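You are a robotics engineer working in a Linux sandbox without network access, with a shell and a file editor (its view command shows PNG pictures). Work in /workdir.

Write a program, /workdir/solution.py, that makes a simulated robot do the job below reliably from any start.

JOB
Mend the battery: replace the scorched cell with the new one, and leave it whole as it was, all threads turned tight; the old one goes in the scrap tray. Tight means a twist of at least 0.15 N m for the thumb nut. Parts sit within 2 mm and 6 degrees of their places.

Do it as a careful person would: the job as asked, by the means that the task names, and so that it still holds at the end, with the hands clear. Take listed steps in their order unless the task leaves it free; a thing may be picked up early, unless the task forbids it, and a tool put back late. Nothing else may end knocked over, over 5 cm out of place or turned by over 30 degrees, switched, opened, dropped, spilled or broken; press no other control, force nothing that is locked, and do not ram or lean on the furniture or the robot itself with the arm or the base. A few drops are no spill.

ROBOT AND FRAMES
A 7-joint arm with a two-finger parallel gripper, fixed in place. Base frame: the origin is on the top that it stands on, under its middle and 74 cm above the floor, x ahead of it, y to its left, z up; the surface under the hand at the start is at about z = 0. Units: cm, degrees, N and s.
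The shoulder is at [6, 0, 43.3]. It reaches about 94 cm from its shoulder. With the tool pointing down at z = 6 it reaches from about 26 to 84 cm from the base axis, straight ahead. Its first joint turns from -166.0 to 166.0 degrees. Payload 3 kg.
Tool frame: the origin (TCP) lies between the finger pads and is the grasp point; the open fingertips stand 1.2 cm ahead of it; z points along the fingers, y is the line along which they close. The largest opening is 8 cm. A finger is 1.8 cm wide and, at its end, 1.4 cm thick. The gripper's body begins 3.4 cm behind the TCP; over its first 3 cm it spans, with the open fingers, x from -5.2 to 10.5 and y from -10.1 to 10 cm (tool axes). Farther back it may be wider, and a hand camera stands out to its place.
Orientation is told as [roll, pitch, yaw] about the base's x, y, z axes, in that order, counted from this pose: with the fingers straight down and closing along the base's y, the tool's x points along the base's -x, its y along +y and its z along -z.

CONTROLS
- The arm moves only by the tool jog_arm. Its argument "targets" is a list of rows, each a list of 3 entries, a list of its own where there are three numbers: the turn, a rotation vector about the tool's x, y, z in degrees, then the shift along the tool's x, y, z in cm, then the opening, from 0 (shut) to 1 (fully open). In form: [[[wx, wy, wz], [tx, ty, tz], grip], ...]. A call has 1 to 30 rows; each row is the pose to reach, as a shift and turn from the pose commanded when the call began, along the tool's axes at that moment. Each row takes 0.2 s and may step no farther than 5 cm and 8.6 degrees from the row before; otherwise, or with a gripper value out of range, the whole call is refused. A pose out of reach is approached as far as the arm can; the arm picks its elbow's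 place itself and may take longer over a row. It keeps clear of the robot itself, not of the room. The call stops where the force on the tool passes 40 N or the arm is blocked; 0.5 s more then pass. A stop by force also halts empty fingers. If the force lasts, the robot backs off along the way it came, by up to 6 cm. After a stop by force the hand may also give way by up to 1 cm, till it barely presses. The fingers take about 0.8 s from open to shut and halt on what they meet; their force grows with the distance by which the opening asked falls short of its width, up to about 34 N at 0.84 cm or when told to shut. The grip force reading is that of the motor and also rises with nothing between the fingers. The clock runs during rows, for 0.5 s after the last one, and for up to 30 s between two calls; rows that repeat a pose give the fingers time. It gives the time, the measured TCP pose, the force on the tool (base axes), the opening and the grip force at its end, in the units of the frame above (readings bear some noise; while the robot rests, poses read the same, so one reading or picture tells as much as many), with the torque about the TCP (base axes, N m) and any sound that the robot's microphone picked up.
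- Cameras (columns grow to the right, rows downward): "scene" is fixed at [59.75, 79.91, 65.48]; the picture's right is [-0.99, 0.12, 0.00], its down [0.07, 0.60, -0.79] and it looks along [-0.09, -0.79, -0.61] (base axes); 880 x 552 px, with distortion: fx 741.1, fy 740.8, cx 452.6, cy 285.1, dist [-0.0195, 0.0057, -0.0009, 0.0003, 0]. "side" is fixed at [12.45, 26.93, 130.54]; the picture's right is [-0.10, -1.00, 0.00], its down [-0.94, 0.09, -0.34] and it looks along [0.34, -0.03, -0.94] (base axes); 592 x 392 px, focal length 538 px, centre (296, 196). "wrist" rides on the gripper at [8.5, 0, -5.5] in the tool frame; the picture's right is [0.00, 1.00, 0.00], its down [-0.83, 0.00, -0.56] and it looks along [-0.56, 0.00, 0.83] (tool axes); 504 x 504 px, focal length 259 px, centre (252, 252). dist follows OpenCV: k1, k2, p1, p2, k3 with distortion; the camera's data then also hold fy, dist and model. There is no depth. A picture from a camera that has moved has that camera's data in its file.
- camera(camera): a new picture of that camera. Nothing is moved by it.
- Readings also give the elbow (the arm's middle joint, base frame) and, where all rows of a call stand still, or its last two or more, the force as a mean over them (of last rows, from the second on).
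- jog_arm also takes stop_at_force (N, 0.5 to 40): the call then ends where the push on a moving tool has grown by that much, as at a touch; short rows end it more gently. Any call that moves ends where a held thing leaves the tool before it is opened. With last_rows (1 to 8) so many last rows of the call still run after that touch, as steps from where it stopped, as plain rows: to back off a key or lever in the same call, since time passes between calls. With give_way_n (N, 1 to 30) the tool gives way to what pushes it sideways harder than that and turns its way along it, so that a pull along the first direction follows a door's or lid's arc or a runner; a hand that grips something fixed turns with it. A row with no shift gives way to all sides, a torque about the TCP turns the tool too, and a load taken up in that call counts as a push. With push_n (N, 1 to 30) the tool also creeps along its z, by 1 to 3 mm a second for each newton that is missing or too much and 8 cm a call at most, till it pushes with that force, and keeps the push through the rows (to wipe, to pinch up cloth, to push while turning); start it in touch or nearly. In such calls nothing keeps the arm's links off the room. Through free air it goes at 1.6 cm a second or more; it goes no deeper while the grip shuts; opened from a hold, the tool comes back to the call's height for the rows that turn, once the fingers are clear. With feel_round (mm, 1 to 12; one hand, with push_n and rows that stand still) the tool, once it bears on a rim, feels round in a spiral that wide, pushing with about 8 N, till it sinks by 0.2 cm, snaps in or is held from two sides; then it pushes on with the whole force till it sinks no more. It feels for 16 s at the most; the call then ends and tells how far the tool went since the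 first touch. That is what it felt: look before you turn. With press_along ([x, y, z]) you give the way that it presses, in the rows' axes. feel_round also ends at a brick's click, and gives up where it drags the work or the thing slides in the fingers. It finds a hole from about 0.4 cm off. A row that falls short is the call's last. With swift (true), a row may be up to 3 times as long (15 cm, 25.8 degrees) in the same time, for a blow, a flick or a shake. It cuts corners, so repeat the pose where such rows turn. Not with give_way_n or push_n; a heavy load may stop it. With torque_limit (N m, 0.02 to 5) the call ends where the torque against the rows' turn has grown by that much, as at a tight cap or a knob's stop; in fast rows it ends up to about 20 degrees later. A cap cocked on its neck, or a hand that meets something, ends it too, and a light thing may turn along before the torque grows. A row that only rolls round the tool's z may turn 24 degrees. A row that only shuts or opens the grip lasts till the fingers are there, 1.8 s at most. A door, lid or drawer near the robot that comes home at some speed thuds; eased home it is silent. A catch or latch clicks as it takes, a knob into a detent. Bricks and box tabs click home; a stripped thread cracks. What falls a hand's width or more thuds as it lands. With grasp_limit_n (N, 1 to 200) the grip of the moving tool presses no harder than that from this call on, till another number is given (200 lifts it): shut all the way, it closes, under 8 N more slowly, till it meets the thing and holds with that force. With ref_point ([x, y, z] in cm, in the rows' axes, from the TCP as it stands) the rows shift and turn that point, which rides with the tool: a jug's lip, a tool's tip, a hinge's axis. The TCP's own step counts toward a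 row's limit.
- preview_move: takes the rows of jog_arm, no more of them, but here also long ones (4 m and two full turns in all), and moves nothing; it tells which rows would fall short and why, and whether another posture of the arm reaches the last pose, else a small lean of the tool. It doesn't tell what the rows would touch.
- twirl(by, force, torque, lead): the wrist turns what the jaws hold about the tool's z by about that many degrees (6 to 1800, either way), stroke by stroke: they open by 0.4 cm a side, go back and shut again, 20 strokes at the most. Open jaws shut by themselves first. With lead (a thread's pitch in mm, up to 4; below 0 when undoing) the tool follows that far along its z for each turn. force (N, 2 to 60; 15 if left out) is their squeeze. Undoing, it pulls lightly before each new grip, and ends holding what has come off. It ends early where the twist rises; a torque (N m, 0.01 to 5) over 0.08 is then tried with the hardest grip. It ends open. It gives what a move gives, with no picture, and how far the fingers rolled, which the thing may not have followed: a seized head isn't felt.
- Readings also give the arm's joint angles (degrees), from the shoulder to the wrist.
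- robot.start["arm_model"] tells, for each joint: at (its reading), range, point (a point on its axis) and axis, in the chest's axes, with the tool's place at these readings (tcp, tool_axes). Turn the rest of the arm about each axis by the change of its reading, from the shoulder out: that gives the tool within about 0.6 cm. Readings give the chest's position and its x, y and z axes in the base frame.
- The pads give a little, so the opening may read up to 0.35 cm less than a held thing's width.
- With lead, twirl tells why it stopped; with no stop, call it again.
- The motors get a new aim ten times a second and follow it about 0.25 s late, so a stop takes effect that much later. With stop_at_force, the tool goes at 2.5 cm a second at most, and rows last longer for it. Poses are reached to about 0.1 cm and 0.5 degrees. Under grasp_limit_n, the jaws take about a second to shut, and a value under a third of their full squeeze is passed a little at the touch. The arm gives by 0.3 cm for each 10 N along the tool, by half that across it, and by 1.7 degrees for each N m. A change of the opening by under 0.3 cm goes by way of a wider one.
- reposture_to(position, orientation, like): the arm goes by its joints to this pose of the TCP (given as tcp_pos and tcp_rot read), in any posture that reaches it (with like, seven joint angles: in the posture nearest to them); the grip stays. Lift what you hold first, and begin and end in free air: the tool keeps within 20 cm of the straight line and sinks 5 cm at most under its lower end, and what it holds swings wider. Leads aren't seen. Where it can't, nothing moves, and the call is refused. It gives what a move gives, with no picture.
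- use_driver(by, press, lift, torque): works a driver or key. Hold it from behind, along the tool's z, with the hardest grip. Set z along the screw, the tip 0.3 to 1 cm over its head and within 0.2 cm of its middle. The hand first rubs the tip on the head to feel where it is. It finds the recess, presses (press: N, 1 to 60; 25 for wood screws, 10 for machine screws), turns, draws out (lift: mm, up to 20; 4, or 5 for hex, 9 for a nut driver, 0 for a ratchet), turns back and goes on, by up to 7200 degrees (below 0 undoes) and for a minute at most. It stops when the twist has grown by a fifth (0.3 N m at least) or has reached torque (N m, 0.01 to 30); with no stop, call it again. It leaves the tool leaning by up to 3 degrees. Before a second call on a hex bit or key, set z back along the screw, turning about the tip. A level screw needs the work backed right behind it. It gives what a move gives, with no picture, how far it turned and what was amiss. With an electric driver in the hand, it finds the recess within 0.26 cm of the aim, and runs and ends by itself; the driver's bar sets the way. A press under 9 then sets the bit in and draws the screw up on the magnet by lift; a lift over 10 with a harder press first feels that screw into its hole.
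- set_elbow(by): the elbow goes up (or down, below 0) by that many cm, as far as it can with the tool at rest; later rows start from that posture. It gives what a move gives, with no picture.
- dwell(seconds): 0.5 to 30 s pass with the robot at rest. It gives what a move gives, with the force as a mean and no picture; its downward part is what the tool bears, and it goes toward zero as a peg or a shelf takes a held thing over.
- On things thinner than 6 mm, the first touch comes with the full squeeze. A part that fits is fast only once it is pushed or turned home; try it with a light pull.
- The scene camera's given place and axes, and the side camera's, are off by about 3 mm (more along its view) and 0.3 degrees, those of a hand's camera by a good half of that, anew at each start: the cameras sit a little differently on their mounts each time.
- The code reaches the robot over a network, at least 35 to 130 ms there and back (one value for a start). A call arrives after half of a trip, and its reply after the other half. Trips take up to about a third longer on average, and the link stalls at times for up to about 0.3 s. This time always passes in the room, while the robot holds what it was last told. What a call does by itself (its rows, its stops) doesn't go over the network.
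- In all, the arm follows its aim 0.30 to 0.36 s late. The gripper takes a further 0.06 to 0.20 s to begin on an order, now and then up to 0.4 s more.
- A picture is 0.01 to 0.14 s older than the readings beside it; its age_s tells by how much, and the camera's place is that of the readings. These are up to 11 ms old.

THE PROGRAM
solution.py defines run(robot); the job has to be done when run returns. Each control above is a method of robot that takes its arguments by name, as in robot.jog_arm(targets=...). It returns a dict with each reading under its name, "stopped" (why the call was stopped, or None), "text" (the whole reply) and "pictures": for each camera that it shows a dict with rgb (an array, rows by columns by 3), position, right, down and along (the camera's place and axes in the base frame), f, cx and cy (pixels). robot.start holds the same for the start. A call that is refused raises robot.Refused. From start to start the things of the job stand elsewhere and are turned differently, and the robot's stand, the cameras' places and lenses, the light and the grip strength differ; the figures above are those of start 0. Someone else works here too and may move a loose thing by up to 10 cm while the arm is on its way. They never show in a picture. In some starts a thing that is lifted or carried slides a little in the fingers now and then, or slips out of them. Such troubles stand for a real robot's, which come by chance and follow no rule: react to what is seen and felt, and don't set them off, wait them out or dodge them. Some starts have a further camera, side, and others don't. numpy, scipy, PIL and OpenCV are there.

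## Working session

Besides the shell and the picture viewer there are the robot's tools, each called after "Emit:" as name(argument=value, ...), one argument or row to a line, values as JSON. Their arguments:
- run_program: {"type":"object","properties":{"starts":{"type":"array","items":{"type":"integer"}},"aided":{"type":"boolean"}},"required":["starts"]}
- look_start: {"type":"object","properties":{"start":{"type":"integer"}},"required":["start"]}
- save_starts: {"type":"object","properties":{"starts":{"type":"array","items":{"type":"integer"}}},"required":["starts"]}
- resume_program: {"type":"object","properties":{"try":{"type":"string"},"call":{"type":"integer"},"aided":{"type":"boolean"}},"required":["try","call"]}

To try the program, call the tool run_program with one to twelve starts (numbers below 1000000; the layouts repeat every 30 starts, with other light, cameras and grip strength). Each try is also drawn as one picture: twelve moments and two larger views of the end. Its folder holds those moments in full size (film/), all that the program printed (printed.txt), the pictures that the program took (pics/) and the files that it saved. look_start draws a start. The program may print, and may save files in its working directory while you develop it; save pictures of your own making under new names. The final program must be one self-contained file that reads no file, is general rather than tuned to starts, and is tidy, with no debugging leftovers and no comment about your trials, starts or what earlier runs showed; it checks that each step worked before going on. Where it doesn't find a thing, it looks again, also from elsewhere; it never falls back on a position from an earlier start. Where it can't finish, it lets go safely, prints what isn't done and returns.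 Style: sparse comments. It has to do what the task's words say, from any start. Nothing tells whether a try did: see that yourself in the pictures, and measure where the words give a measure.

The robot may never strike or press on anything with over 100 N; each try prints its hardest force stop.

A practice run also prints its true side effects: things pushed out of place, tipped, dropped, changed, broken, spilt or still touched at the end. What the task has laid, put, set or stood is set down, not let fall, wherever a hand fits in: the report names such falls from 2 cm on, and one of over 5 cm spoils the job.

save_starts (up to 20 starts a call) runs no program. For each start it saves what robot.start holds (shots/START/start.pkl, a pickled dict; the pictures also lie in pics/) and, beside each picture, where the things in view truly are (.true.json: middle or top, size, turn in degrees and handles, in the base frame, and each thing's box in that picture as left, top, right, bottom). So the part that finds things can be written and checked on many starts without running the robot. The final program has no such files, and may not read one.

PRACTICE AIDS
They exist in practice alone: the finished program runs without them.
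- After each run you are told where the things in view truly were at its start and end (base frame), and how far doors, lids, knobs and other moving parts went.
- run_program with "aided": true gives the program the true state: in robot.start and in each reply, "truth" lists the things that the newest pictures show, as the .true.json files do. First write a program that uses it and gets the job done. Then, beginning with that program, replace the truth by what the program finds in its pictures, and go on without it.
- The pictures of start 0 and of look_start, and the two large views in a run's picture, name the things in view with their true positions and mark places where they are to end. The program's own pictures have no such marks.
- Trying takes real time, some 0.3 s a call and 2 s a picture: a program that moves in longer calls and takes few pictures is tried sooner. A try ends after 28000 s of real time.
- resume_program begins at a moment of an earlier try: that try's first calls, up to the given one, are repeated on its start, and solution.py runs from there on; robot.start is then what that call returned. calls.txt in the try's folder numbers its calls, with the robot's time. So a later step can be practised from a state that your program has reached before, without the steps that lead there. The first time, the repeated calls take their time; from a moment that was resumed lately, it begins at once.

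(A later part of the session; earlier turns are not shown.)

```bash
cd /workdir && cat src/f_job.py src/z_dev.py
```

```text
# ---------------------------------------------------------------- the job

THREAD_MM, THREAD_LENGTH, TWIRL_N, TIGHTEN_NM = 0.8, 0.45, 30, 0.24
# Heights above its seat at which a part first comes between others, meets its studs or well, and counts as
# having gone in; how far aside it may be when it meets them, and the height of that mouth in its own frame.
Entry = namedtuple("Entry", "clear meets home leeway mouth")
ENTRIES = {"nut": Entry(0.9, 0.9, 0.7, 0.1, -0.7), "new cell": Entry(6.5, 2.0, 0.8, 0.1, -3.25),
           "plate": Entry(2.9, 2.9, 0.6, 0.14, 0), "cover": Entry(7.4, 1.15, 0.45, 0.14, 3.25)}
OFFSETS = np.stack(np.meshgrid(*[np.arange(-0.6, 0.61, 0.03)] * 2), -1).reshape(-1, 2)


class Job:
    def __init__(self, robot):
        self.arm = Arm(robot)
        self.bench = Bench(self.arm)
        self.hand = Hand(self.bench)
        self.plate = self.old_cell = None
        self.cells, self.seats = [], {}
        self.laid_down = False

    def seat(self, thing):
        return self.bench.holder.pose @ pose((self.seats.get(thing, 0), 0, SEAT[thing.kind]))

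    def on_seat(self, thing, place):
        off = inverse(self.seat(thing)) @ place
        return norm(off[:2, 3]) < 0.35 and abs(off[2, 3]) < (0.75 if thing.kind == "nut" else 0.3) and angle(off[:3, 2], Z) < 7

    def note_seated(self, thing, place):
        self.bench.release(thing)
        thing.pose = at_height(self.seat(thing), place[2, 3]) if thing.kind == "nut" else self.seat(thing)

    def find_lost(self, thing):
        """Finds whatever has strayed; a part that fell back into its place no longer counts as loose."""
        bench, seat = self.bench, self.seat(thing)
        if thing in bench.lost and norm((thing.at - seat[:3, 3])[:2]) < 8:
            self.check_seat(thing, seat, max(map(headroom, bench.lost)))
        bench.find_lost()
        if thing in bench.loose and self.on_seat(thing, thing.pose):
            self.note_seated(thing, thing.pose)

    def check_seat(self, thing, expected, height=0):
        """Looks from two sides whether a part sits in its place; if not, it will be looked for."""
        bench = self.bench
        over = at_height(expected, max(height, OVER_PACK + 1))[:3, 3]
        pictures = [bench.look_from(over, bench.yaw + turn) for turn in (90, 0)]
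        place, quality = refine(thing.posed(expected), pictures, bench.others(thing), (0.15, 0.15, 0.3, 3, 3, 3))
        # Against the black holder, the charred cell shows by its edges alone.
        shown = quality > 0.58 if thing is self.old_cell else bench.evidence(thing, pictures).share(place) > 0.55
        if shown and quality > 0.45 and self.on_seat(thing, place):
            self.note_seated(thing, place)
        else:
            bench.lose(thing)

    def survey(self):
        bench = self.bench
        bench.survey()
        self.seats = dict(zip(bench.nuts, (-STUD_X, STUD_X)))
        self.plate = Thing("plate", bench.frame @ pose(SEAT["plate"] * Z))
        self.cells = [Thing("cell", bench.frame @ pose((i * WELL_PITCH, 0, SEAT["cell"]))) for i in range(-2, 3)]
        bench.things += [self.plate] + self.cells

    # -- taking apart

    def spin(self, nut, until, **options):
        """Twirls a nut on its stud till the robot reports the given end. Returns how far the fingers rolled."""
        if self.hand.reach_for(nut) is None:
            raise Failure("the hand cannot get at a thumb nut")
        rolled = 0
        for _ in range(6):
            stopped = self.arm.call("twirl", force=TWIRL_N, **options)
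            rolled += self.arm.state.get("fingers rolled", 0)
            if until in stopped:
                return rolled
        self.arm.jaws(GRIPS["nut"][0].width + SPARE)
        self.bench.lose(nut)
        raise Setback("a thumb nut does not follow its thread")

    def unscrew(self, nut):
        grip = GRIPS["nut"][0]
        self.spin(nut, "come off", by=-1800, lead=-THREAD_MM)
        nut.pose = at_height(nut.pose, self.arm.tool[2, 3] - grip.at[2] - grip.depth)
        self.hand.take(nut, grip)
        self.hand.lift()

    def remove(self, thing):
        """Takes a part off the pack and stands it on the board, upright and free."""
        bench, hand = self.bench, self.hand
        for _ in range(6):
            self.find_lost(thing)
            if thing.kind == "nut" and thing not in bench.loose:
                self.unscrew(thing)
                hand.park()
            elif bench.stands_free(thing) or not hand.tidy(thing):
                break
        if thing not in bench.loose:
            raise Failure(f"the hand cannot get at the {thing.kind}")

    def find_scorched(self):
        """The scorched cell is the one whose sleeve is not green; the others alternate, which tells its way up."""
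        bench = self.bench
        for x, side in itertools.product((0, 2), (bench.front, -bench.front)):
            picture = bench.look_from(bench.spot(x, 0, OVER_PACK), bench.yaw - 90 * side)
            sleeve = [(across, 0.8 * side, z) for across in (-0.3, 0, 0.3) for z in np.arange(0, 2.9, 0.2)]
            green = [sample(picture.mask("green"), picture.project(apply(cell.pose, sleeve))[None]).mean()
                     for cell in self.cells]
            first, second = np.argsort(green)[:2]
            if green[second] - green[first] > 0.25:
                break
        else:
            raise Failure("no cell looks scorched")
        self.old_cell = self.cells[first]
        self.old_cell.kind, self.old_cell.solids = "old cell", SHAPES["old cell"]
        self.seats[self.old_cell] = self.seats[bench.new_cell] = (first - 2) * WELL_PITCH
        votes = [white_ring(cell, [picture]) * (-1) ** abs(i - first) for i, cell in enumerate(self.cells) if i != first]
        bench.polarity = -1 if sum(votes) < -1 else 1

    def tray_place(self, in_hand):
        """A tool pose that lays the old cell in the tray as flat as the hand can, or None."""
        bench, cell = self.bench, self.old_cell
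        if bench.tray in bench.lost:
            return None
        slant = np.degrees(np.arctan2(in_hand[0, 2], -in_hand[2, 2]))
        options, opening = [], opening_for(cell, in_hand) + 0.1
        for steep, side, turn, shift in itertools.product((0, 10, 22, 30, 37, 90, 50), (1, -1), range(0, 360, 30),
                                                          (0, -1.2, 1.2, -2.5, 2.5)):
            lean = (side * steep - slant) % 180 - 90
            cost = (110 if steep == 50 else steep) + 0.5 * abs(lean) + 12 * abs(np.sin(np.radians(turn))) + 2 * abs(shift)
            if abs(lean) < 65:
                options.append((cost, lean, turn, shift))
        for _, lean, turn, shift in sorted(options):
            tool = pose(turn=turn * Z) @ DOWN @ pose(turn=-lean * Y)
            load = cell.posed(tool @ in_hand)
            tool = moved(tool, (shift - load.at[0], -load.at[1], TRAY_FLOOR - load.bottom()))
            inside = (abs(cell.posed(tool @ in_hand).corners()[:, :2]) < (4.9, 3.3)).all()
            tool = at_height(bench.tray.pose, bench.tray.bottom() - BOARD_TOP) @ tool
            if (inside and bench.can_lower(tool, opening, cell, 0.1)
                    and bench.hand_fits(moved(tool, 0.5 * Z), opening, cell, 0.5)):
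                return tool
        return None

    def in_tray(self):
        return self.bench.in_tray(self.old_cell.at) and self.old_cell.bottom() < self.bench.tray.at[2] - 0.2

    def scrap(self):
        bench, hand, cell = self.bench, self.hand, self.old_cell
        for _ in range(6):
            self.find_lost(cell)
            if bench.recheck([bench.look(), bench.look("scene")]):
                self.find_lost(cell)
            done = self.laid_down and self.in_tray()
            if not done and hand.pick(cell, cell.pose[2, :3], lambda in_hand: self.tray_place(in_hand) is not None):
                hand.set_down(self.tray_place)
                self.laid_down = True
                bench.lose(cell)
                self.arm.call("dwell", seconds=2)
            elif self.in_tray():
                bench.release(cell)
                return
            elif not hand.tidy(cell):
                raise Failure("the hand cannot get at the old cell")
        raise Failure("the old cell does not stay in the tray")

    # -- putting together

    def find_studs(self):
        bench = self.bench
        pictures = [bench.look_from(bench.spot(x, 0, OVER_PACK), bench.yaw + turn) for x, turn in ((0, -90), (0, 0), (9, 0))]
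        place, quality = refine(bench.holder.posed(bench.frame), pictures, bench.others(bench.holder),
                                (0.06, 0.06, 0.001, 0.001, 0.001, 0.4), spans=(4, 2.5, 2))
        if quality > 0.5:
            bench.holder.pose = place

    def seating(self, thing, in_hand):
        seat = self.seat(thing)
        return self.hand.holding_at(seat, in_hand) if thing.kind in ROUND else seat @ inverse(in_hand)

    def can_seat(self, thing, in_hand):
        tool = self.seating(thing, in_hand)
        return (norm(yaw_and_lean(tool)[1]) < (3 if thing.kind == "nut" else 25) and in_hand[2, 3] > 0.4
                and self.bench.can_lower(tool, opening_for(thing, in_hand), thing, 0.1))

    def insert(self):
        """Lowers the held part onto its seat; where it meets a rim instead, tries again a little to the side."""
        arm, bench, hand = self.arm, self.bench, self.hand
        thing = bench.held
        entry, seat = ENTRIES[thing.kind], self.seat(thing)
        rests = THREAD_LENGTH if thing.kind == "nut" else 0

        def tool_at(height, offset=(0, 0)):
            return moved(self.seating(thing, bench.in_hand), seat[:3, :3] @ (*offset, height))

        def mouth():
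            return apply(inverse(seat) @ arm.tool @ bench.in_hand, entry.mouth * Z) - entry.mouth * Z

        hand.check_load()
        bench.travel(tool_at(entry.clear + 2.0))
        hand.check_load()
        if entry.clear > entry.meets:
            arm.settle(tool_at(entry.clear + 0.6))
            if not any(arm.creep(tool_at(entry.meets + 0.6), 3.5) for _ in range(2)):
                raise Setback("it does not go in")
        odds = 1 / (1 + ((OFFSETS / (0.13, 0.09)) ** 2).sum(1)) ** 1.5
        hover = entry.meets + 0.4
        for _ in range(14):
            if thing.kind != "new cell":
                hand.check_load()
            offset = OFFSETS[odds.argmax()]
            arm.settle(tool_at(hover, offset), apply(bench.in_hand, entry.mouth * Z))
            for height, force, step in ((entry.meets - 0.5, 4, 0.1), (0.4, 6, 0.3), (-0.8, 5, 0.12)):
                target = tool_at(height, offset)
                if target[2, 3] < arm.aim[2, 3] and not arm.creep(target, force, step):
                    if mouth()[2] < rests + 0.15 or not arm.creep(target, force + 2, step):
                        break
            if thing.kind == "new cell" and abs(mouth()[2] - entry.meets) < 0.6:
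                arm.follow([arm.aim] * 2, push_n=6, feel_round=4, press_along=(-arm.aim[2, :3]).tolist())
                arm.aim = arm.tool
            if mouth()[2] < entry.home:
                return
            odds *= 1 - 0.97 * np.exp(-(norm(OFFSETS - mouth()[:2], axis=1) / entry.leeway) ** 4)
            hover = max(entry.meets, mouth()[2]) + 0.4
            arm.creep(at_height(arm.aim, tool_at(hover + 0.1)[2, 3]), 10)
        raise Setback("it does not go in")

    def refit(self, thing):
        arm, bench, hand = self.arm, self.bench, self.hand
        for _ in range(10):
            self.find_lost(thing)
            if thing not in bench.loose:
                return
            if tilt(thing) < 45:
                self.find_studs()
            if not hand.pick(thing, Z, lambda in_hand: self.can_seat(thing, in_hand)):
                if not hand.tidy(thing):
                    raise Failure(f"the hand cannot get at the {thing.kind}")
                continue
            self.insert()
            thing.pose = at_height(self.seat(thing), (arm.tool @ bench.in_hand)[2, 3])
            if thing.kind == "nut":
                bench.held = arm.held_width = None
                arm.call("twirl", by=360, force=TWIRL_N, lead=THREAD_MM)
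            hand.let_go()
            self.check_seat(thing, thing.pose)
        raise Failure(f"the {thing.kind} does not stay in its place")

    def tighten(self, nut):
        rolled = self.spin(nut, "torque asked for", by=1800, lead=THREAD_MM, torque=TIGHTEN_NM)
        self.hand.let_go()
        self.check_seat(nut, self.seat(nut))
        self.find_lost(nut)
        return rolled

    def screw_on(self, nut):
        for _ in range(4):
            self.refit(nut)
            rolled = self.tighten(nut)
            if nut not in self.bench.loose and (rolled > 1200 or nut.at[2] < SEAT["nut"] + 0.25):
                return
            # A nut that goes tight while it is still high is cocked: start it anew.
            self.remove(nut)
        raise Failure("a thumb nut does not run down its thread")

    def leave(self):
        bench = self.bench
        self.check_seat(bench.cover, bench.cover.pose)
        self.find_lost(bench.cover)
        bench.travel(tool_pose(within_reach(bench.spot(0, 0, 28)), bench.yaw))
        if bench.cover in bench.loose:
            raise Failure("the cover does not sit right")

    # -- the whole

    def steps(self):
        bench = self.bench
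        return [
            ("find the battery, the new cell and the tray", self.survey),
            ("take off the first thumb nut", lambda: self.remove(bench.nuts[0])),
            ("take off the second thumb nut", lambda: self.remove(bench.nuts[1])),
            ("take off the cover", lambda: self.remove(bench.cover)),
            ("take off the contact plate", lambda: self.remove(self.plate)),
            ("find the scorched cell", self.find_scorched),
            ("put the scorched cell in the scrap tray", self.scrap),
            ("put in the new cell", lambda: self.refit(bench.new_cell)),
            ("put back the contact plate", lambda: self.refit(self.plate)),
            ("put back the cover", lambda: self.refit(bench.cover)),
            ("screw the first thumb nut tight", lambda: self.screw_on(bench.nuts[0])),
            ("screw the second thumb nut tight", lambda: self.screw_on(bench.nuts[1])),
            ("check that the first thumb nut is still tight", lambda: self.tighten(bench.nuts[0])),
            ("check the cover and stand clear", self.leave),
        ]

    def persist(self, step):
        last = None
        for attempt in range(12):
            try:
                if attempt:
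                    self.hand.recover()
                step()
                return
            except Setback as why:
                last = why
        raise Failure(str(last))

    def mend(self):
        """Does the job; returns the steps that are not done."""
        steps, undone = self.steps(), []
        for i, (name, step) in enumerate(steps):
            try:
                self.persist(step)
            except Failure as why:
                print(f"Could not {name}: {why}.")
                self.hand.give_up()
                # With the old cell out of its well, the pack can still be put together.
                if step != self.scrap or self.old_cell not in self.bench.loose:
                    return undone + [name for name, _ in steps[i:]]
                self.bench.release(self.old_cell)
                undone.append(name)
        return undone


def run(robot):
    undone = Job(robot).mend()
    print("Not done: " + "; ".join(undone) + "." if undone else "The battery is mended.")


# ---- development harness
import json as _json, sys as _sys, traceback as _tb, os as _os, time as _time
_L = open(_os.environ.get('DEVLOG', 'log.txt'), 'w')
np.set_printoptions(precision=2, suppress=True, linewidth=200)
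def log(*a):
    _L.write(' '.join(map(str, a)) + '\n'); _L.flush()
_CAP = 950
class _Cap(BaseException): pass
class _Proxy:
    def __init__(s, robot):
        s.r = robot; s.start = robot.start; s.Refused = robot.Refused; s.n = 0; s.seen = {}
        s.J = open(_os.environ.get('DEVJ', 'replies.txt'), 'w'); s.save('start', {}, robot.start)
    def save(s, name, k, o):
        d = {a: b for a, b in o.items() if a != 'pictures'}
        d['pics'] = {c: [np.array(p['position']).tolist(), p['age_s'], int(np.asarray(p['rgb'], np.int64).sum())] for c, p in o.get('pictures', {}).items()}
        s.J.write(_json.dumps([name, k, d], default=lambda v: np.asarray(v).tolist()) + '\n'); s.J.flush()
    def __getattr__(s, name):
        def f(**k):
            if s.n > _CAP: raise _Cap()
            pv = _provoke(s, name, k)
            o = getattr(s.r, name)(**k); s.n += 1
            if pv: o['stopped'] = 'the held thing left the tool'
            s.save(name, k, o)
            st = '/'.join([fr.name for fr in _tb.extract_stack()[:-1] if fr.name not in ('run', '<module>', '_run_code', '_run_module_as_main', 'mend', 'call', 'follow', 'picture', 'g', '<lambda>', '<listcomp>', '<genexpr>', 'attempt', 'persist')])
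            if name == 'camera': log(s.n, st, k['camera'])
            elif 'tcp_pos' in o:
                extra = [l[:110] for l in o['text'].split('\n') if not l.startswith(('time', 'tcp_', 'contact_f', 'wrist_t', 'opening', 'gripper_f', 'joint', 'elbow', 'chest', 'mean f', 'stops so', 'joints allow'))]
                log(s.n, st, name[:5], 't', o['time'], o['tcp_pos'], o['tcp_rot'], 'op', o['opening'], 'Fz', o['contact_force'][2], 'j', [round(o['joint angles'][i]) for i in (2, 4, 5)], '|'.join(extra).split(': the force on the tool changed')[0])
            else: log(s.n, st, name, o['text'].replace('\n', '|'))
            if 'truth' in o and name == 'camera':
                t = o['truth']; t = t['things'] if isinstance(t, dict) else t
                for q in t:
                    if 'centre' not in q or q['name'] in ('leaflet', 'grey work board'): continue
                    v = np.r_[q['centre'], q['tilt']/10]; old = s.seen.setdefault(q['name'], [])
                    if not any(abs(v - w).max() < .15 for w in old[-{'battery cell': 9, 'thumb nut': 30}.get(q['name'], 1):]):
                        old.append(v); log('   TRUTH', q['name'], q['centre'], 'yaw', q['yaw'], 'tilt', q['tilt'])
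            return o
        return f
def _after(cls, name, show):
    old = getattr(cls, name)
    def g(self, *a, **k):
        t = _time.process_time(); r = old(self, *a, **k); m = show(self, r, *a)
        if m is not None: log('   #', name, m, 'cpu %.1f' % (_time.process_time() - t))
        return r
    setattr(cls, name, g)
def _d(t): return f"{t.kind} {t.at} yaw {bearing(t.pose[:3, 0]):.1f} up {t.pose[:3, 2]}"
_refine = refine
def refine(thing, *a, **k):
    p, q = _refine(thing, *a, **k); log('   . refine', _d(thing.posed(p)), 'd', p[:3, 3] - thing.at, 'q %.2f' % q); return p, q
_after(Bench, 'survey', lambda s, r: '; '.join(_d(t) for t in s.things) + str({c: (e[:3, 3], turn_of(e)) for c, e in s.errors.items()}))
_after(Bench, 'recheck', lambda s, r, *a: ('CHANGED ' + '; '.join(_d(t) for t in s.loose) + ' lost ' + str([t.kind for t in s.lost])) if r else None)
_after(Bench, 'search', lambda s, r, t: 'FOUND ' + _d(t))
def _ih(s, r, *a):
    new = bool(a) or abs(apply(s._last - s.bench.in_hand, skin(s.bench.held.kind))).max() > 0.2
    if new: s._last = s.bench.in_hand
    return f"{'' if a else 'SLID '}{_d(s.bench.held)} in hand {s.bench.in_hand[:3, 3]} {swing(-Z, s.bench.in_hand[:3, 2])}" if new else None
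_after(Hand, 'check_load', _ih); _after(Hand, 'take', _ih)
_after(Job, 'check_seat', lambda s, r, t, *a: ('NOTSEATED ' if t in s.bench.loose else 'seated ') + _d(t))
_wr = white_ring
def white_ring(*a):
    v = _wr(*a); log('   . white_ring', a[2:], v); return v
def _init(self, *a):
    Exception.__init__(self, *a); log('   !!', type(self).__name__, *a)
Setback.__init__ = Failure.__init__ = _init
_JOB = []; _DROPS = {}; _count = {}
_after(Job, '__init__', lambda s, r, *a: _JOB.append(s))
def _provoke(s, name, k):
    b = _JOB[-1].bench
    if name != 'jog_arm' or not b.held or not b.arm.held_width or len(k) > 1 or norm((b.arm.tool[:3, :3] @ k['targets'][-1][1])[:2]) < 3: return
    key = b.held.kind; _count[key] = _count.get(key, 0) + 1
    plan = _DROPS.get(str(s.start['tcp_pos'][:2]), _DROPS.get('all', {}))
    if (key, _count[key]) in plan:
        first = int(plan[key, _count[key]] * (len(k['targets']) - 4))
        w, t, _ = k['targets'][first]
        k['targets'] = k['targets'][:first] + [[w, t, (b.arm.opening + 0.6) / 8] for _ in range(4)]
        log('   !! PROVOKED', key, _count[key]); return True
_run = run
def run(robot):
    with suppress(_Cap): _run(_Proxy(robot))
    log('END cpu', _time.process_time())
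def _restore(robot, S):
    robot.start = dict(robot.start, arm_model=S['arm_model'], pictures={c: {'position': S['scene']} for c in S['cams']})
    robot.start['chest position'] = S['chest']
    J = Job(robot); b = J.bench; b.lay_out(np.array(S['frame']))
    b.things += [Thing(k, None) for k, _ in S['things'][len(b.things):]]; T = b.things
    for t, (_, p) in zip(T, S['things']): t.pose = np.array(p)
    b.errors = {k: np.array(v) for k, v in S['errors'].items()}; b.whites = {k: np.array(v) for k, v in S['whites'].items()}
    b.polarity = S['polarity']; b.loose = [T[i] for i in S['loose']]; b.lost = [T[i] for i in S['lost']]
    for k, i in S['named'].items(): setattr(b, k, T[i])
    J.plate = T[S['plate']]; J.old_cell = None if S['old'] is None else T[S['old']]; J.cells = [T[i] for i in S['cells']]
    J.seats = {T[int(i)]: v for i, v in S['seats'].items()}
    return J
```

```bash
cd /workdir && cat src/d_bench.py
```

```text
# ---------------------------------------------------------------- what is where

SEAT = {"nut": 11.01, "cover": 7.05, "plate": 8.44, "new cell": 5.05, "old cell": 5.05, "cell": 5.05}
LEAST_PATCH = {"nut": 0.8, "cover": 12, "plate": 2.5, "new cell": 1.2, "old cell": 2.5, "ring": 2, "tray": 12}
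ROUND = ("nut", "new cell", "old cell", "ring")
# The ways in which a part can rest, as its own direction that then points up.
RESTS = {
    "nut": [Z, -Z, X, -X, 0.66 * X + 0.75 * Z, 0.66 * -X + 0.75 * Z],
    "cover": [Z, -Z, Y, -Y, X, -X],
    "plate": [Z, -Z, 0.94 * Y + 0.33 * -Z, 0.94 * -Y + 0.33 * -Z],
    "new cell": [Z, X],
    "old cell": [Z, X],
    "tray": [Z],
}
FLAT, FREE = (0.5, 0.5, 0.001, 0.001, 0.001, 4), (0.5, 0.5, 0.5, 6, 6, 6)
BOARD_POINTS = np.array([(x, y, BOARD_TOP) for x in np.arange(-30, 31, 1.5) for y in np.arange(-15, 16, 1.5)])
OVER_ALL, OVER_PACK = 33.0, 14.5


def resting(thing, level=BOARD_TOP):
    return moved(thing.pose, (level - thing.bottom()) * Z)


def with_up(up):
    """The turn that makes a part's direction point up."""
    return pose(turn=180 * Y if up[2] < -0.999 else swing(up, Z))


def tilt(thing):
    return angle(thing.pose[:3, 2], Z)


def size(thing):
    return thing.solids[0].half.max()


def headroom(thing):
    """A height at which the hand clears a fallen thing, however it lies."""
    return 7 + 2 * size(thing)


def least_quality(thing):
    """The share of its edges that must show for a fit to count; the charred cell shows few."""
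    return 0.28 if thing.kind == "old cell" else 0.45


class Bench:
    """The things on the work board, as far as the cameras tell."""

    def __init__(self, arm):
        self.arm = arm
        self.fixed_cameras = [name for name in arm.robot.start["pictures"] if name != "wrist"]
        self.forget()

    def forget(self):
        self.errors, self.whites, self.polarity = {}, {}, 1
        self.things, self.loose, self.lost = [], [], []
        self.frame = self.leaflet = self.held = self.in_hand = None

    def others(self, *left_out):
        return [t for t in self.things if t not in left_out and t not in self.lost]

    def evidence(self, thing, pictures):
        return Evidence(thing.kind, pictures, self.others(thing) + [self.leaflet])

    def spot(self, x, y, z):
        return apply(self.frame, (x, y, z))

    def on_board(self, points, margin=0.0):
        return (abs(apply(inverse(self.frame), points)[..., :2]) < BOARD_HALF - margin).all(-1)

    def ground(self, points, margin=0.0):
        return BOARD_TOP * self.on_board(points, margin)

    def in_range(self, point):
        before_leaflet = self.front * apply(inverse(self.frame), point)[1] > -BOARD_HALF[1] - 2
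        return before_leaflet and self.on_board(point, -25) and 22 < norm((point - SHOULDER)[:2]) < 100

    def in_tray(self, point):
        return (abs(apply(inverse(self.tray.pose), point)[:2]) < (5.4, 3.7)).all()

    def look(self, camera="wrist"):
        picture = self.arm.picture(camera)
        picture.pose = picture.given @ self.errors.get(camera, np.eye(4))
        if self.frame is not None:
            picture.balance(apply(self.frame, BOARD_POINTS), self.things)
            picture.white[:2] = self.whites.setdefault(camera, picture.white[:2])
        return picture

    def look_from(self, at, yaw):
        self.travel(tool_pose(within_reach(at), yaw))
        return self.look()

    def look_at(self, at, height, yaw):
        """A list with a wrist picture of a point from about this height and side, if the hand gets there."""
        for z, turn in itertools.product((height, height + 4, height + 9, height + 16), (0, 25, -25)):
            back = 0.6 * (z + 5.5 - at[2]) - 8.5
            tool = tool_pose(within_reach(apply(pose(at, (yaw + turn) * Z), (-back, 0, z - at[2]))), yaw + turn)
            if self.reaches(tool) and self.hand_fits(tool, self.arm.opening, margin=1.5):
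                self.travel(tool)
                return [self.look()]
        return []

    def look_on(self):
        return [self.look(camera) for camera in self.fixed_cameras]

    # -- clearance

    def gap(self, thing, left_out=()):
        points = np.vstack([t.points() for t in self.others(self.held, *left_out)])
        return thing.distance(points[norm(points - thing.at, axis=1) < 19])

    def stands_free(self, thing):
        return tilt(thing) < 7 and thing.bottom() < BOARD_TOP + 0.2 and self.gap(thing, [thing]) > 0.9

    def clears_ground(self, tool, opening):
        hand = hand_shape(opening)
        fingers, body = (Thing("hand", tool, part).corners() for part in (hand[:6], hand[6:]))
        return ((fingers[:, 2] - self.ground(fingers, -0.5)).min() > 0.08
                and (body[:, 2] - self.ground(body, -4.0)).min() > 0.5 and self.leaflet.distance(body) > 1)

    def hand_fits(self, tool, opening, target=None, margin=0.4):
        hand = hand_shape(opening)
        return (self.clears_ground(tool, opening) and self.gap(Thing("hand", tool, hand[6:]), [target]) > margin + 0.2
                and self.gap(Thing("hand", tool, hand[:6]), [target]) > margin)

    def reaches(self, tool):
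        """Whether the arm can take the pose with its wrist clear of everything."""
        yaw, lean = yaw_and_lean(tool)
        joints = self.arm.posture(tool) if abs(yaw - middle_yaw(tool[:3, 3])) < YAW_RANGE else None
        if joints is None or norm(lean) < 15:
            return joints is not None
        return all(link.bottom() > BOARD_TOP + 2.5 and self.leaflet.distance(link.corners()) > 2 and self.gap(link) > 2.5
                   for link in self.arm.links(joints)[:4])

    def can_lower(self, tool, opening, target, margin=0.4):
        return (all(21.5 < wrist_reach(at_height(tool, z)) < 70.5 for z in (tool[2, 3], 12, 19))
                and all(self.hand_fits(backed(tool, by), opening, target, margin) for by in (0, 2, 4, 6))
                and self.reaches(tool) and self.reaches(at_height(tool, 16)))

    def travel(self, tool):
        """Goes up as far as needed, across, and down to the pose."""
        arm = self.arm
        arm.untwist()
        level = max(arm.aim[2, 3], tool[2, 3])
        if self.frame is not None:
            far, turn = span_between(arm.aim, tool)
            way = blend(arm.aim, tool, np.linspace(0, 1, int(far / 1.5 + turn / 8) + 2))
            while level < 30 and not all(self.passes(at_height(t, level)) for t in way):
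                level += 1
        for target in (at_height(arm.aim, level), at_height(tool, level), tool):
            far, turn = span_between(arm.aim, target)
            if far > 0.02 or turn > 0.1:
                arm.move(target)
                arm.raise_elbow()

    def passes(self, tool):
        if self.held:
            load = self.held.posed(tool @ self.in_hand)
            if load.bottom() < BOARD_TOP + 0.6 or self.gap(load) < 1.0:
                return False
        return self.hand_fits(tool, self.arm.opening, margin=1.2)

    # -- the first look

    def sight_pack(self, pictures):
        """The pose of a beige box with a gold nut on either end, standing on the grey board."""
        nuts, covers = Evidence("nut", pictures, []), Evidence("cover", pictures, [])
        blobs = [blob for blob in nuts.blobs(SEAT["nut"] + 0.3, 1.8) if blob[0] < 9]
        best, found = 0.72, None
        for (_, a, picture, _), (_, b, other, _) in itertools.combinations(blobs, 2):
            if picture is not other or abs(norm(a - b) - 2 * STUD_X) > 0.9:
                continue
            middle = (a + b) / 2 * (1, 1, 0)
            along = (a - b) * np.sign(np.cos(np.radians(bearing(a - b) - middle_yaw(middle))))
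            frame = pose(middle, bearing(along) * Z)
            around = apply(frame, BOARD_POINTS)
            around = around[picture.shows(around, [], 0)]
            if len(around) > 100:
                tint = sample(picture.tint, picture.project(around)[None])[0, :, :2]
                plain = np.mean(norm(tint - np.median(tint, 0), axis=1) < 0.05)
                merit = min(plain + 0.1, covers.share(frame @ pose(SEAT["cover"] * Z)))
                if merit > best:
                    best, found = merit, frame
        return found

    def find_pack(self):
        arm = self.arm
        arm.jaws(FULL_OPENING)
        arm.move(at_height(arm.aim, max(OVER_ALL, arm.aim[2, 3])))
        for heading in (None, 20, -25, 65, -70, 110):
            if heading is not None:
                self.travel(tool_pose(apply(pose(SHOULDER, heading * Z), (42, 0, -3)), heading))
            rough = self.sight_pack(self.look_on() + [self.look()])
            for x, turn in () if rough is None else ((-5, 0), (3, 0), (0, 60), (-12, 0)):
                picture = self.look_from(apply(rough, (x, 0, OVER_ALL)), bearing(rough[:3, 0]) + turn)
                frame = self.sight_pack([picture])
                if frame is not None:
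                    return frame
        raise Failure("the battery was not found")

    def lay_out(self, frame):
        self.frame, self.yaw = frame, bearing(frame[:3, 0])
        self.jig, self.holder = Thing("jig", frame), Thing("holder", frame)
        self.cover = Thing("cover", frame @ pose(SEAT["cover"] * Z))
        self.nuts = [Thing("nut", frame @ pose((x, 0, SEAT["nut"]))) for x in (-STUD_X, STUD_X)]
        self.things = [self.jig, self.holder, self.cover] + self.nuts
        # The leaflet leans back from the board's long edge and faces the scene camera.
        self.front = np.sign(apply(inverse(frame), self.arm.robot.start["pictures"]["scene"]["position"])[1])
        self.leaflet = Thing("leaflet", frame @ pose(-17.8 * self.front * Y, 26 * self.front * X),
                             [box((0, -3 * self.front, 16), (28, 3, 16))])
        return self.things

    def survey(self):
        """Finds everything, and the cameras' errors on their mounts, from views all round the pack."""
        self.forget()
        rough = self.find_pack()
        self.lay_out(rough)
        views = [self.look()]
        for x, y, z, turn in ((0, 0, 16, 0), (0, -3, 15, -90), (0, 0, 27, -90), (0, 0, 27, 90), (0, 3, 15, 90),
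                              (0, 0, 16, 155), (8, 0, 14.5, 0), (13, 0, 24, 0)):
            views.append(self.look_from(self.spot(x, y, z), self.yaw + turn))

        def build(x):
            return self.lay_out(rough @ pose((x[0], x[1], 0), x[2] * Z)), pose(x[3:6], x[6:])

        x, quality = fit_edges(views, build, [1, 1, 3] + [0.25] * 6, spans=(14, 9, 5, 2.5, 2))
        if quality < 0.55:
            raise Setback("the battery does not look as it should")
        _, self.errors["wrist"] = build(x)
        for view in views:
            view.pose = view.given @ self.errors["wrist"]
        self.travel(tool_pose(within_reach(self.spot(-12, 8 * self.front, 28)), self.yaw))
        views.append(self.look())
        for camera, view in zip(self.fixed_cameras, self.look_on()):
            x, _ = fit_edges([view], lambda x: (self.things, pose(turn=x)), [0.5] * 3, spans=(10, 6, 3, 2))
            self.errors[camera] = pose(turn=x)
            view.pose = view.given @ self.errors[camera]
            views.append(view)
        self.tray, self.new_cell = Thing("tray", self.frame), Thing("new cell", self.frame)
        for thing in (self.tray, self.new_cell):
            self.things.append(thing)
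            self.lose(thing)
        self.recheck(views)
        for _ in range(4):
            ring = Thing("ring", self.frame)
            if not self.spot_upright(ring, self.evidence(ring, views)):
                break
            self.things.append(ring)
        self.find_lost()

    # -- keeping track

    def spot_upright(self, thing, evidence, to_beat=0.0):
        """Moves the thing to where the pictures show it standing on the board, if they do."""
        height = BOARD_TOP + (thing.solids[0].half[2] if thing.kind != "tray" else 1.3)
        tried, found = [], False
        for _, at, _, _ in evidence.blobs(height, LEAST_PATCH[thing.kind]):
            if len(tried) == 4 or not self.on_board(at, -2) or any(norm(at - t) < 1.5 for t in tried):
                continue
            tried.append(at)
            seeds = [resting(thing.posed(pose(at, (bearing(thing.pose[:3, 0]) + turn) * Z)))
                     for turn in ((0,) if thing.kind in ROUND else range(-80, 90, 20))]
            score, place = evidence.climb(max(seeds, key=evidence.score), ON_LEVEL[:2 if thing.kind in ROUND else 3])
            if score > to_beat + LEAST_PATCH[thing.kind] and evidence.share(place) > 0.65:
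                to_beat, thing.pose, found = score, place, True
        return found

    def recheck(self, pictures):
        """Follows loose things that are no longer where they were; says whether any were."""
        changed = False
        for thing in self.loose:
            if thing is self.held:
                continue
            evidence = self.evidence(thing, pictures)
            pro, contra = (0, 0) if thing in self.lost else evidence.count(thing.pose).sum(0)
            if thing is self.tray and pro > contra:
                score, place = evidence.climb(thing.pose, ON_LEVEL)
                if score > 1.04 * (pro - 0.8 * contra) + 8:
                    thing.pose, changed = place, True
                    pro, contra = evidence.count(place).sum(0)
            if pro > 3 * contra + LEAST_PATCH[thing.kind]:
                continue
            if thing in (self.tray, self.new_cell) and thing.pose[2, 2] > 0.99 and self.spot_upright(
                    thing, evidence, max(0, pro - 0.8 * contra)):
                self.lost = [t for t in self.lost if t is not thing]
                changed = True
            elif contra > 1.5 * pro + 2 * LEAST_PATCH[thing.kind]:
                self.lost.append(thing)
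                changed = True
        return changed

    def lose(self, thing):
        for group in (self.loose, self.lost):
            if thing not in group:
                group.append(thing)

    def release(self, thing):
        """Stops keeping track of a thing."""
        self.loose, self.lost = ([t for t in group if t is not thing] for group in (self.loose, self.lost))

    def find_lost(self):
        for thing in sorted(self.lost, key=headroom, reverse=True):
            self.search(thing)

    def search(self, thing):
        """Looks for a thing that has fallen or been moved: where it last was, then all over the table."""
        self.arm.jaws(FULL_OPENING)
        sweep = [self.spot(x, y * self.front, 0) for x, y in ((-18, 0), (0, 0), (18, 0), (18, 20), (-8, 20), (-34, 0))]
        least = LEAST_PATCH[thing.kind]
        for turn in (0, 50):
            tried = []
            for at in [thing.at * (1, 1, 0)] + sweep:
                pictures = self.look_at(at, 28, self.yaw + 2 * turn) + self.look_on()
                places = [near for area, near, _, _ in self.evidence(thing, pictures).blobs(3.0, least)
                          if area < 20 * least and self.in_range(near)]
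                places.sort(key=lambda near: norm(near - at) + 25 * (not self.on_board(near, -2)))
                for near in itertools.islice((p for p in places if all(norm(p - t) > 4 for t in tried)), 2):
                    tried.append(near)
                    if self.examine(thing, near, pictures, turn):
                        self.lost.remove(thing)
                        return
        raise Failure(f"the {thing.kind} was not found")

    def examine(self, thing, near, overview, turn):
        """Takes close pictures from several sides and works out from them how the thing lies."""
        at = self.evidence(thing, overview).centre(near)
        height = max(headroom(thing), 20 if at is None or not self.on_board(at, -4) else at[2] + 7)
        at, pictures = near if at is None else at, []
        for side in (-75, 15, 105):
            pictures += self.look_at(at, height, self.yaw + side + turn)
        return self.locate(thing, at, pictures + [p for p in overview if p.eye[2] > 50][:1])

    def locate(self, thing, near, pictures):
        evidence, others = self.evidence(thing, pictures), self.others(thing)
        at = evidence.centre(near)
        if at is None:
            return False
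        fits, level = [(0, 0, thing.pose)], self.ground(at)
        if thing is not self.tray and self.tray not in self.lost and self.in_tray(at):
            level = TRAY_FLOOR
        for up, (spread, moves) in itertools.product(RESTS[thing.kind], ((FLAT, ON_LEVEL), (FREE, ANY_WAY))):
            yaws = [0] if thing.kind in ROUND and abs(up[2]) == 1 else range(-90, 90, 10)
            seeds = [pose(at, yaw * Z) @ with_up(up) for yaw in yaws]
            seed = max((resting(thing.posed(s), level) if spread is FLAT else s for s in seeds), key=evidence.score)
            heading = (seed @ inverse(with_up(up)))[:3, :3]
            _, place = evidence.climb(seed, [(heading @ shift, heading @ turn) for shift, turn in moves])
            place, quality = refine(thing.posed(place), pictures, others, spread)
            lying = thing.posed(place)
            propped = self.gap(lying, [thing]) < 0.5 or np.ptp(self.ground(lying.corners())) > 0
            sunk = min(t.distance(lying.points()) for t in others if t is not self.cover) < -0.4
            if (spread is FLAT or propped) and (thing is self.cover or not sunk):
                fits.append((evidence.score(place), quality + 0.08 * (spread is FLAT) + 0.02 * up[2], place))
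        most = max(LEAST_PATCH[thing.kind], *(score for score, _, _ in fits))
        score, quality, place = max(fits, key=lambda fit: fit[0] / most + fit[1])
        if score < 3 * LEAST_PATCH[thing.kind] or evidence.share(place) < 0.65 or quality < least_quality(thing):
            return False
        if thing.kind not in ROUND and place[:3, 0] @ thing.pose[:3, 0] < 0:
            place = place @ pose(turn=180 * Z)
        thing.pose = place
        if thing.kind == "new cell":
            self.find_plus_end(thing, pictures)
        return True

    def find_plus_end(self, cell, pictures):
        """Makes the cell's own z point to the end that must be on top in the pack."""
        if 45 < tilt(cell) < 135:
            pictures = [picture for end in (-1, 1) for picture in self.look_at(
                apply(cell.pose, 7 * end * Z), cell.at[2] + 5, bearing(-end * cell.pose[:3, 2]))]
        if self.polarity * (white_ring(cell, pictures, -1) - white_ring(cell, pictures, 1)) > 0:
            cell.pose = cell.pose @ pose(turn=180 * X)
```

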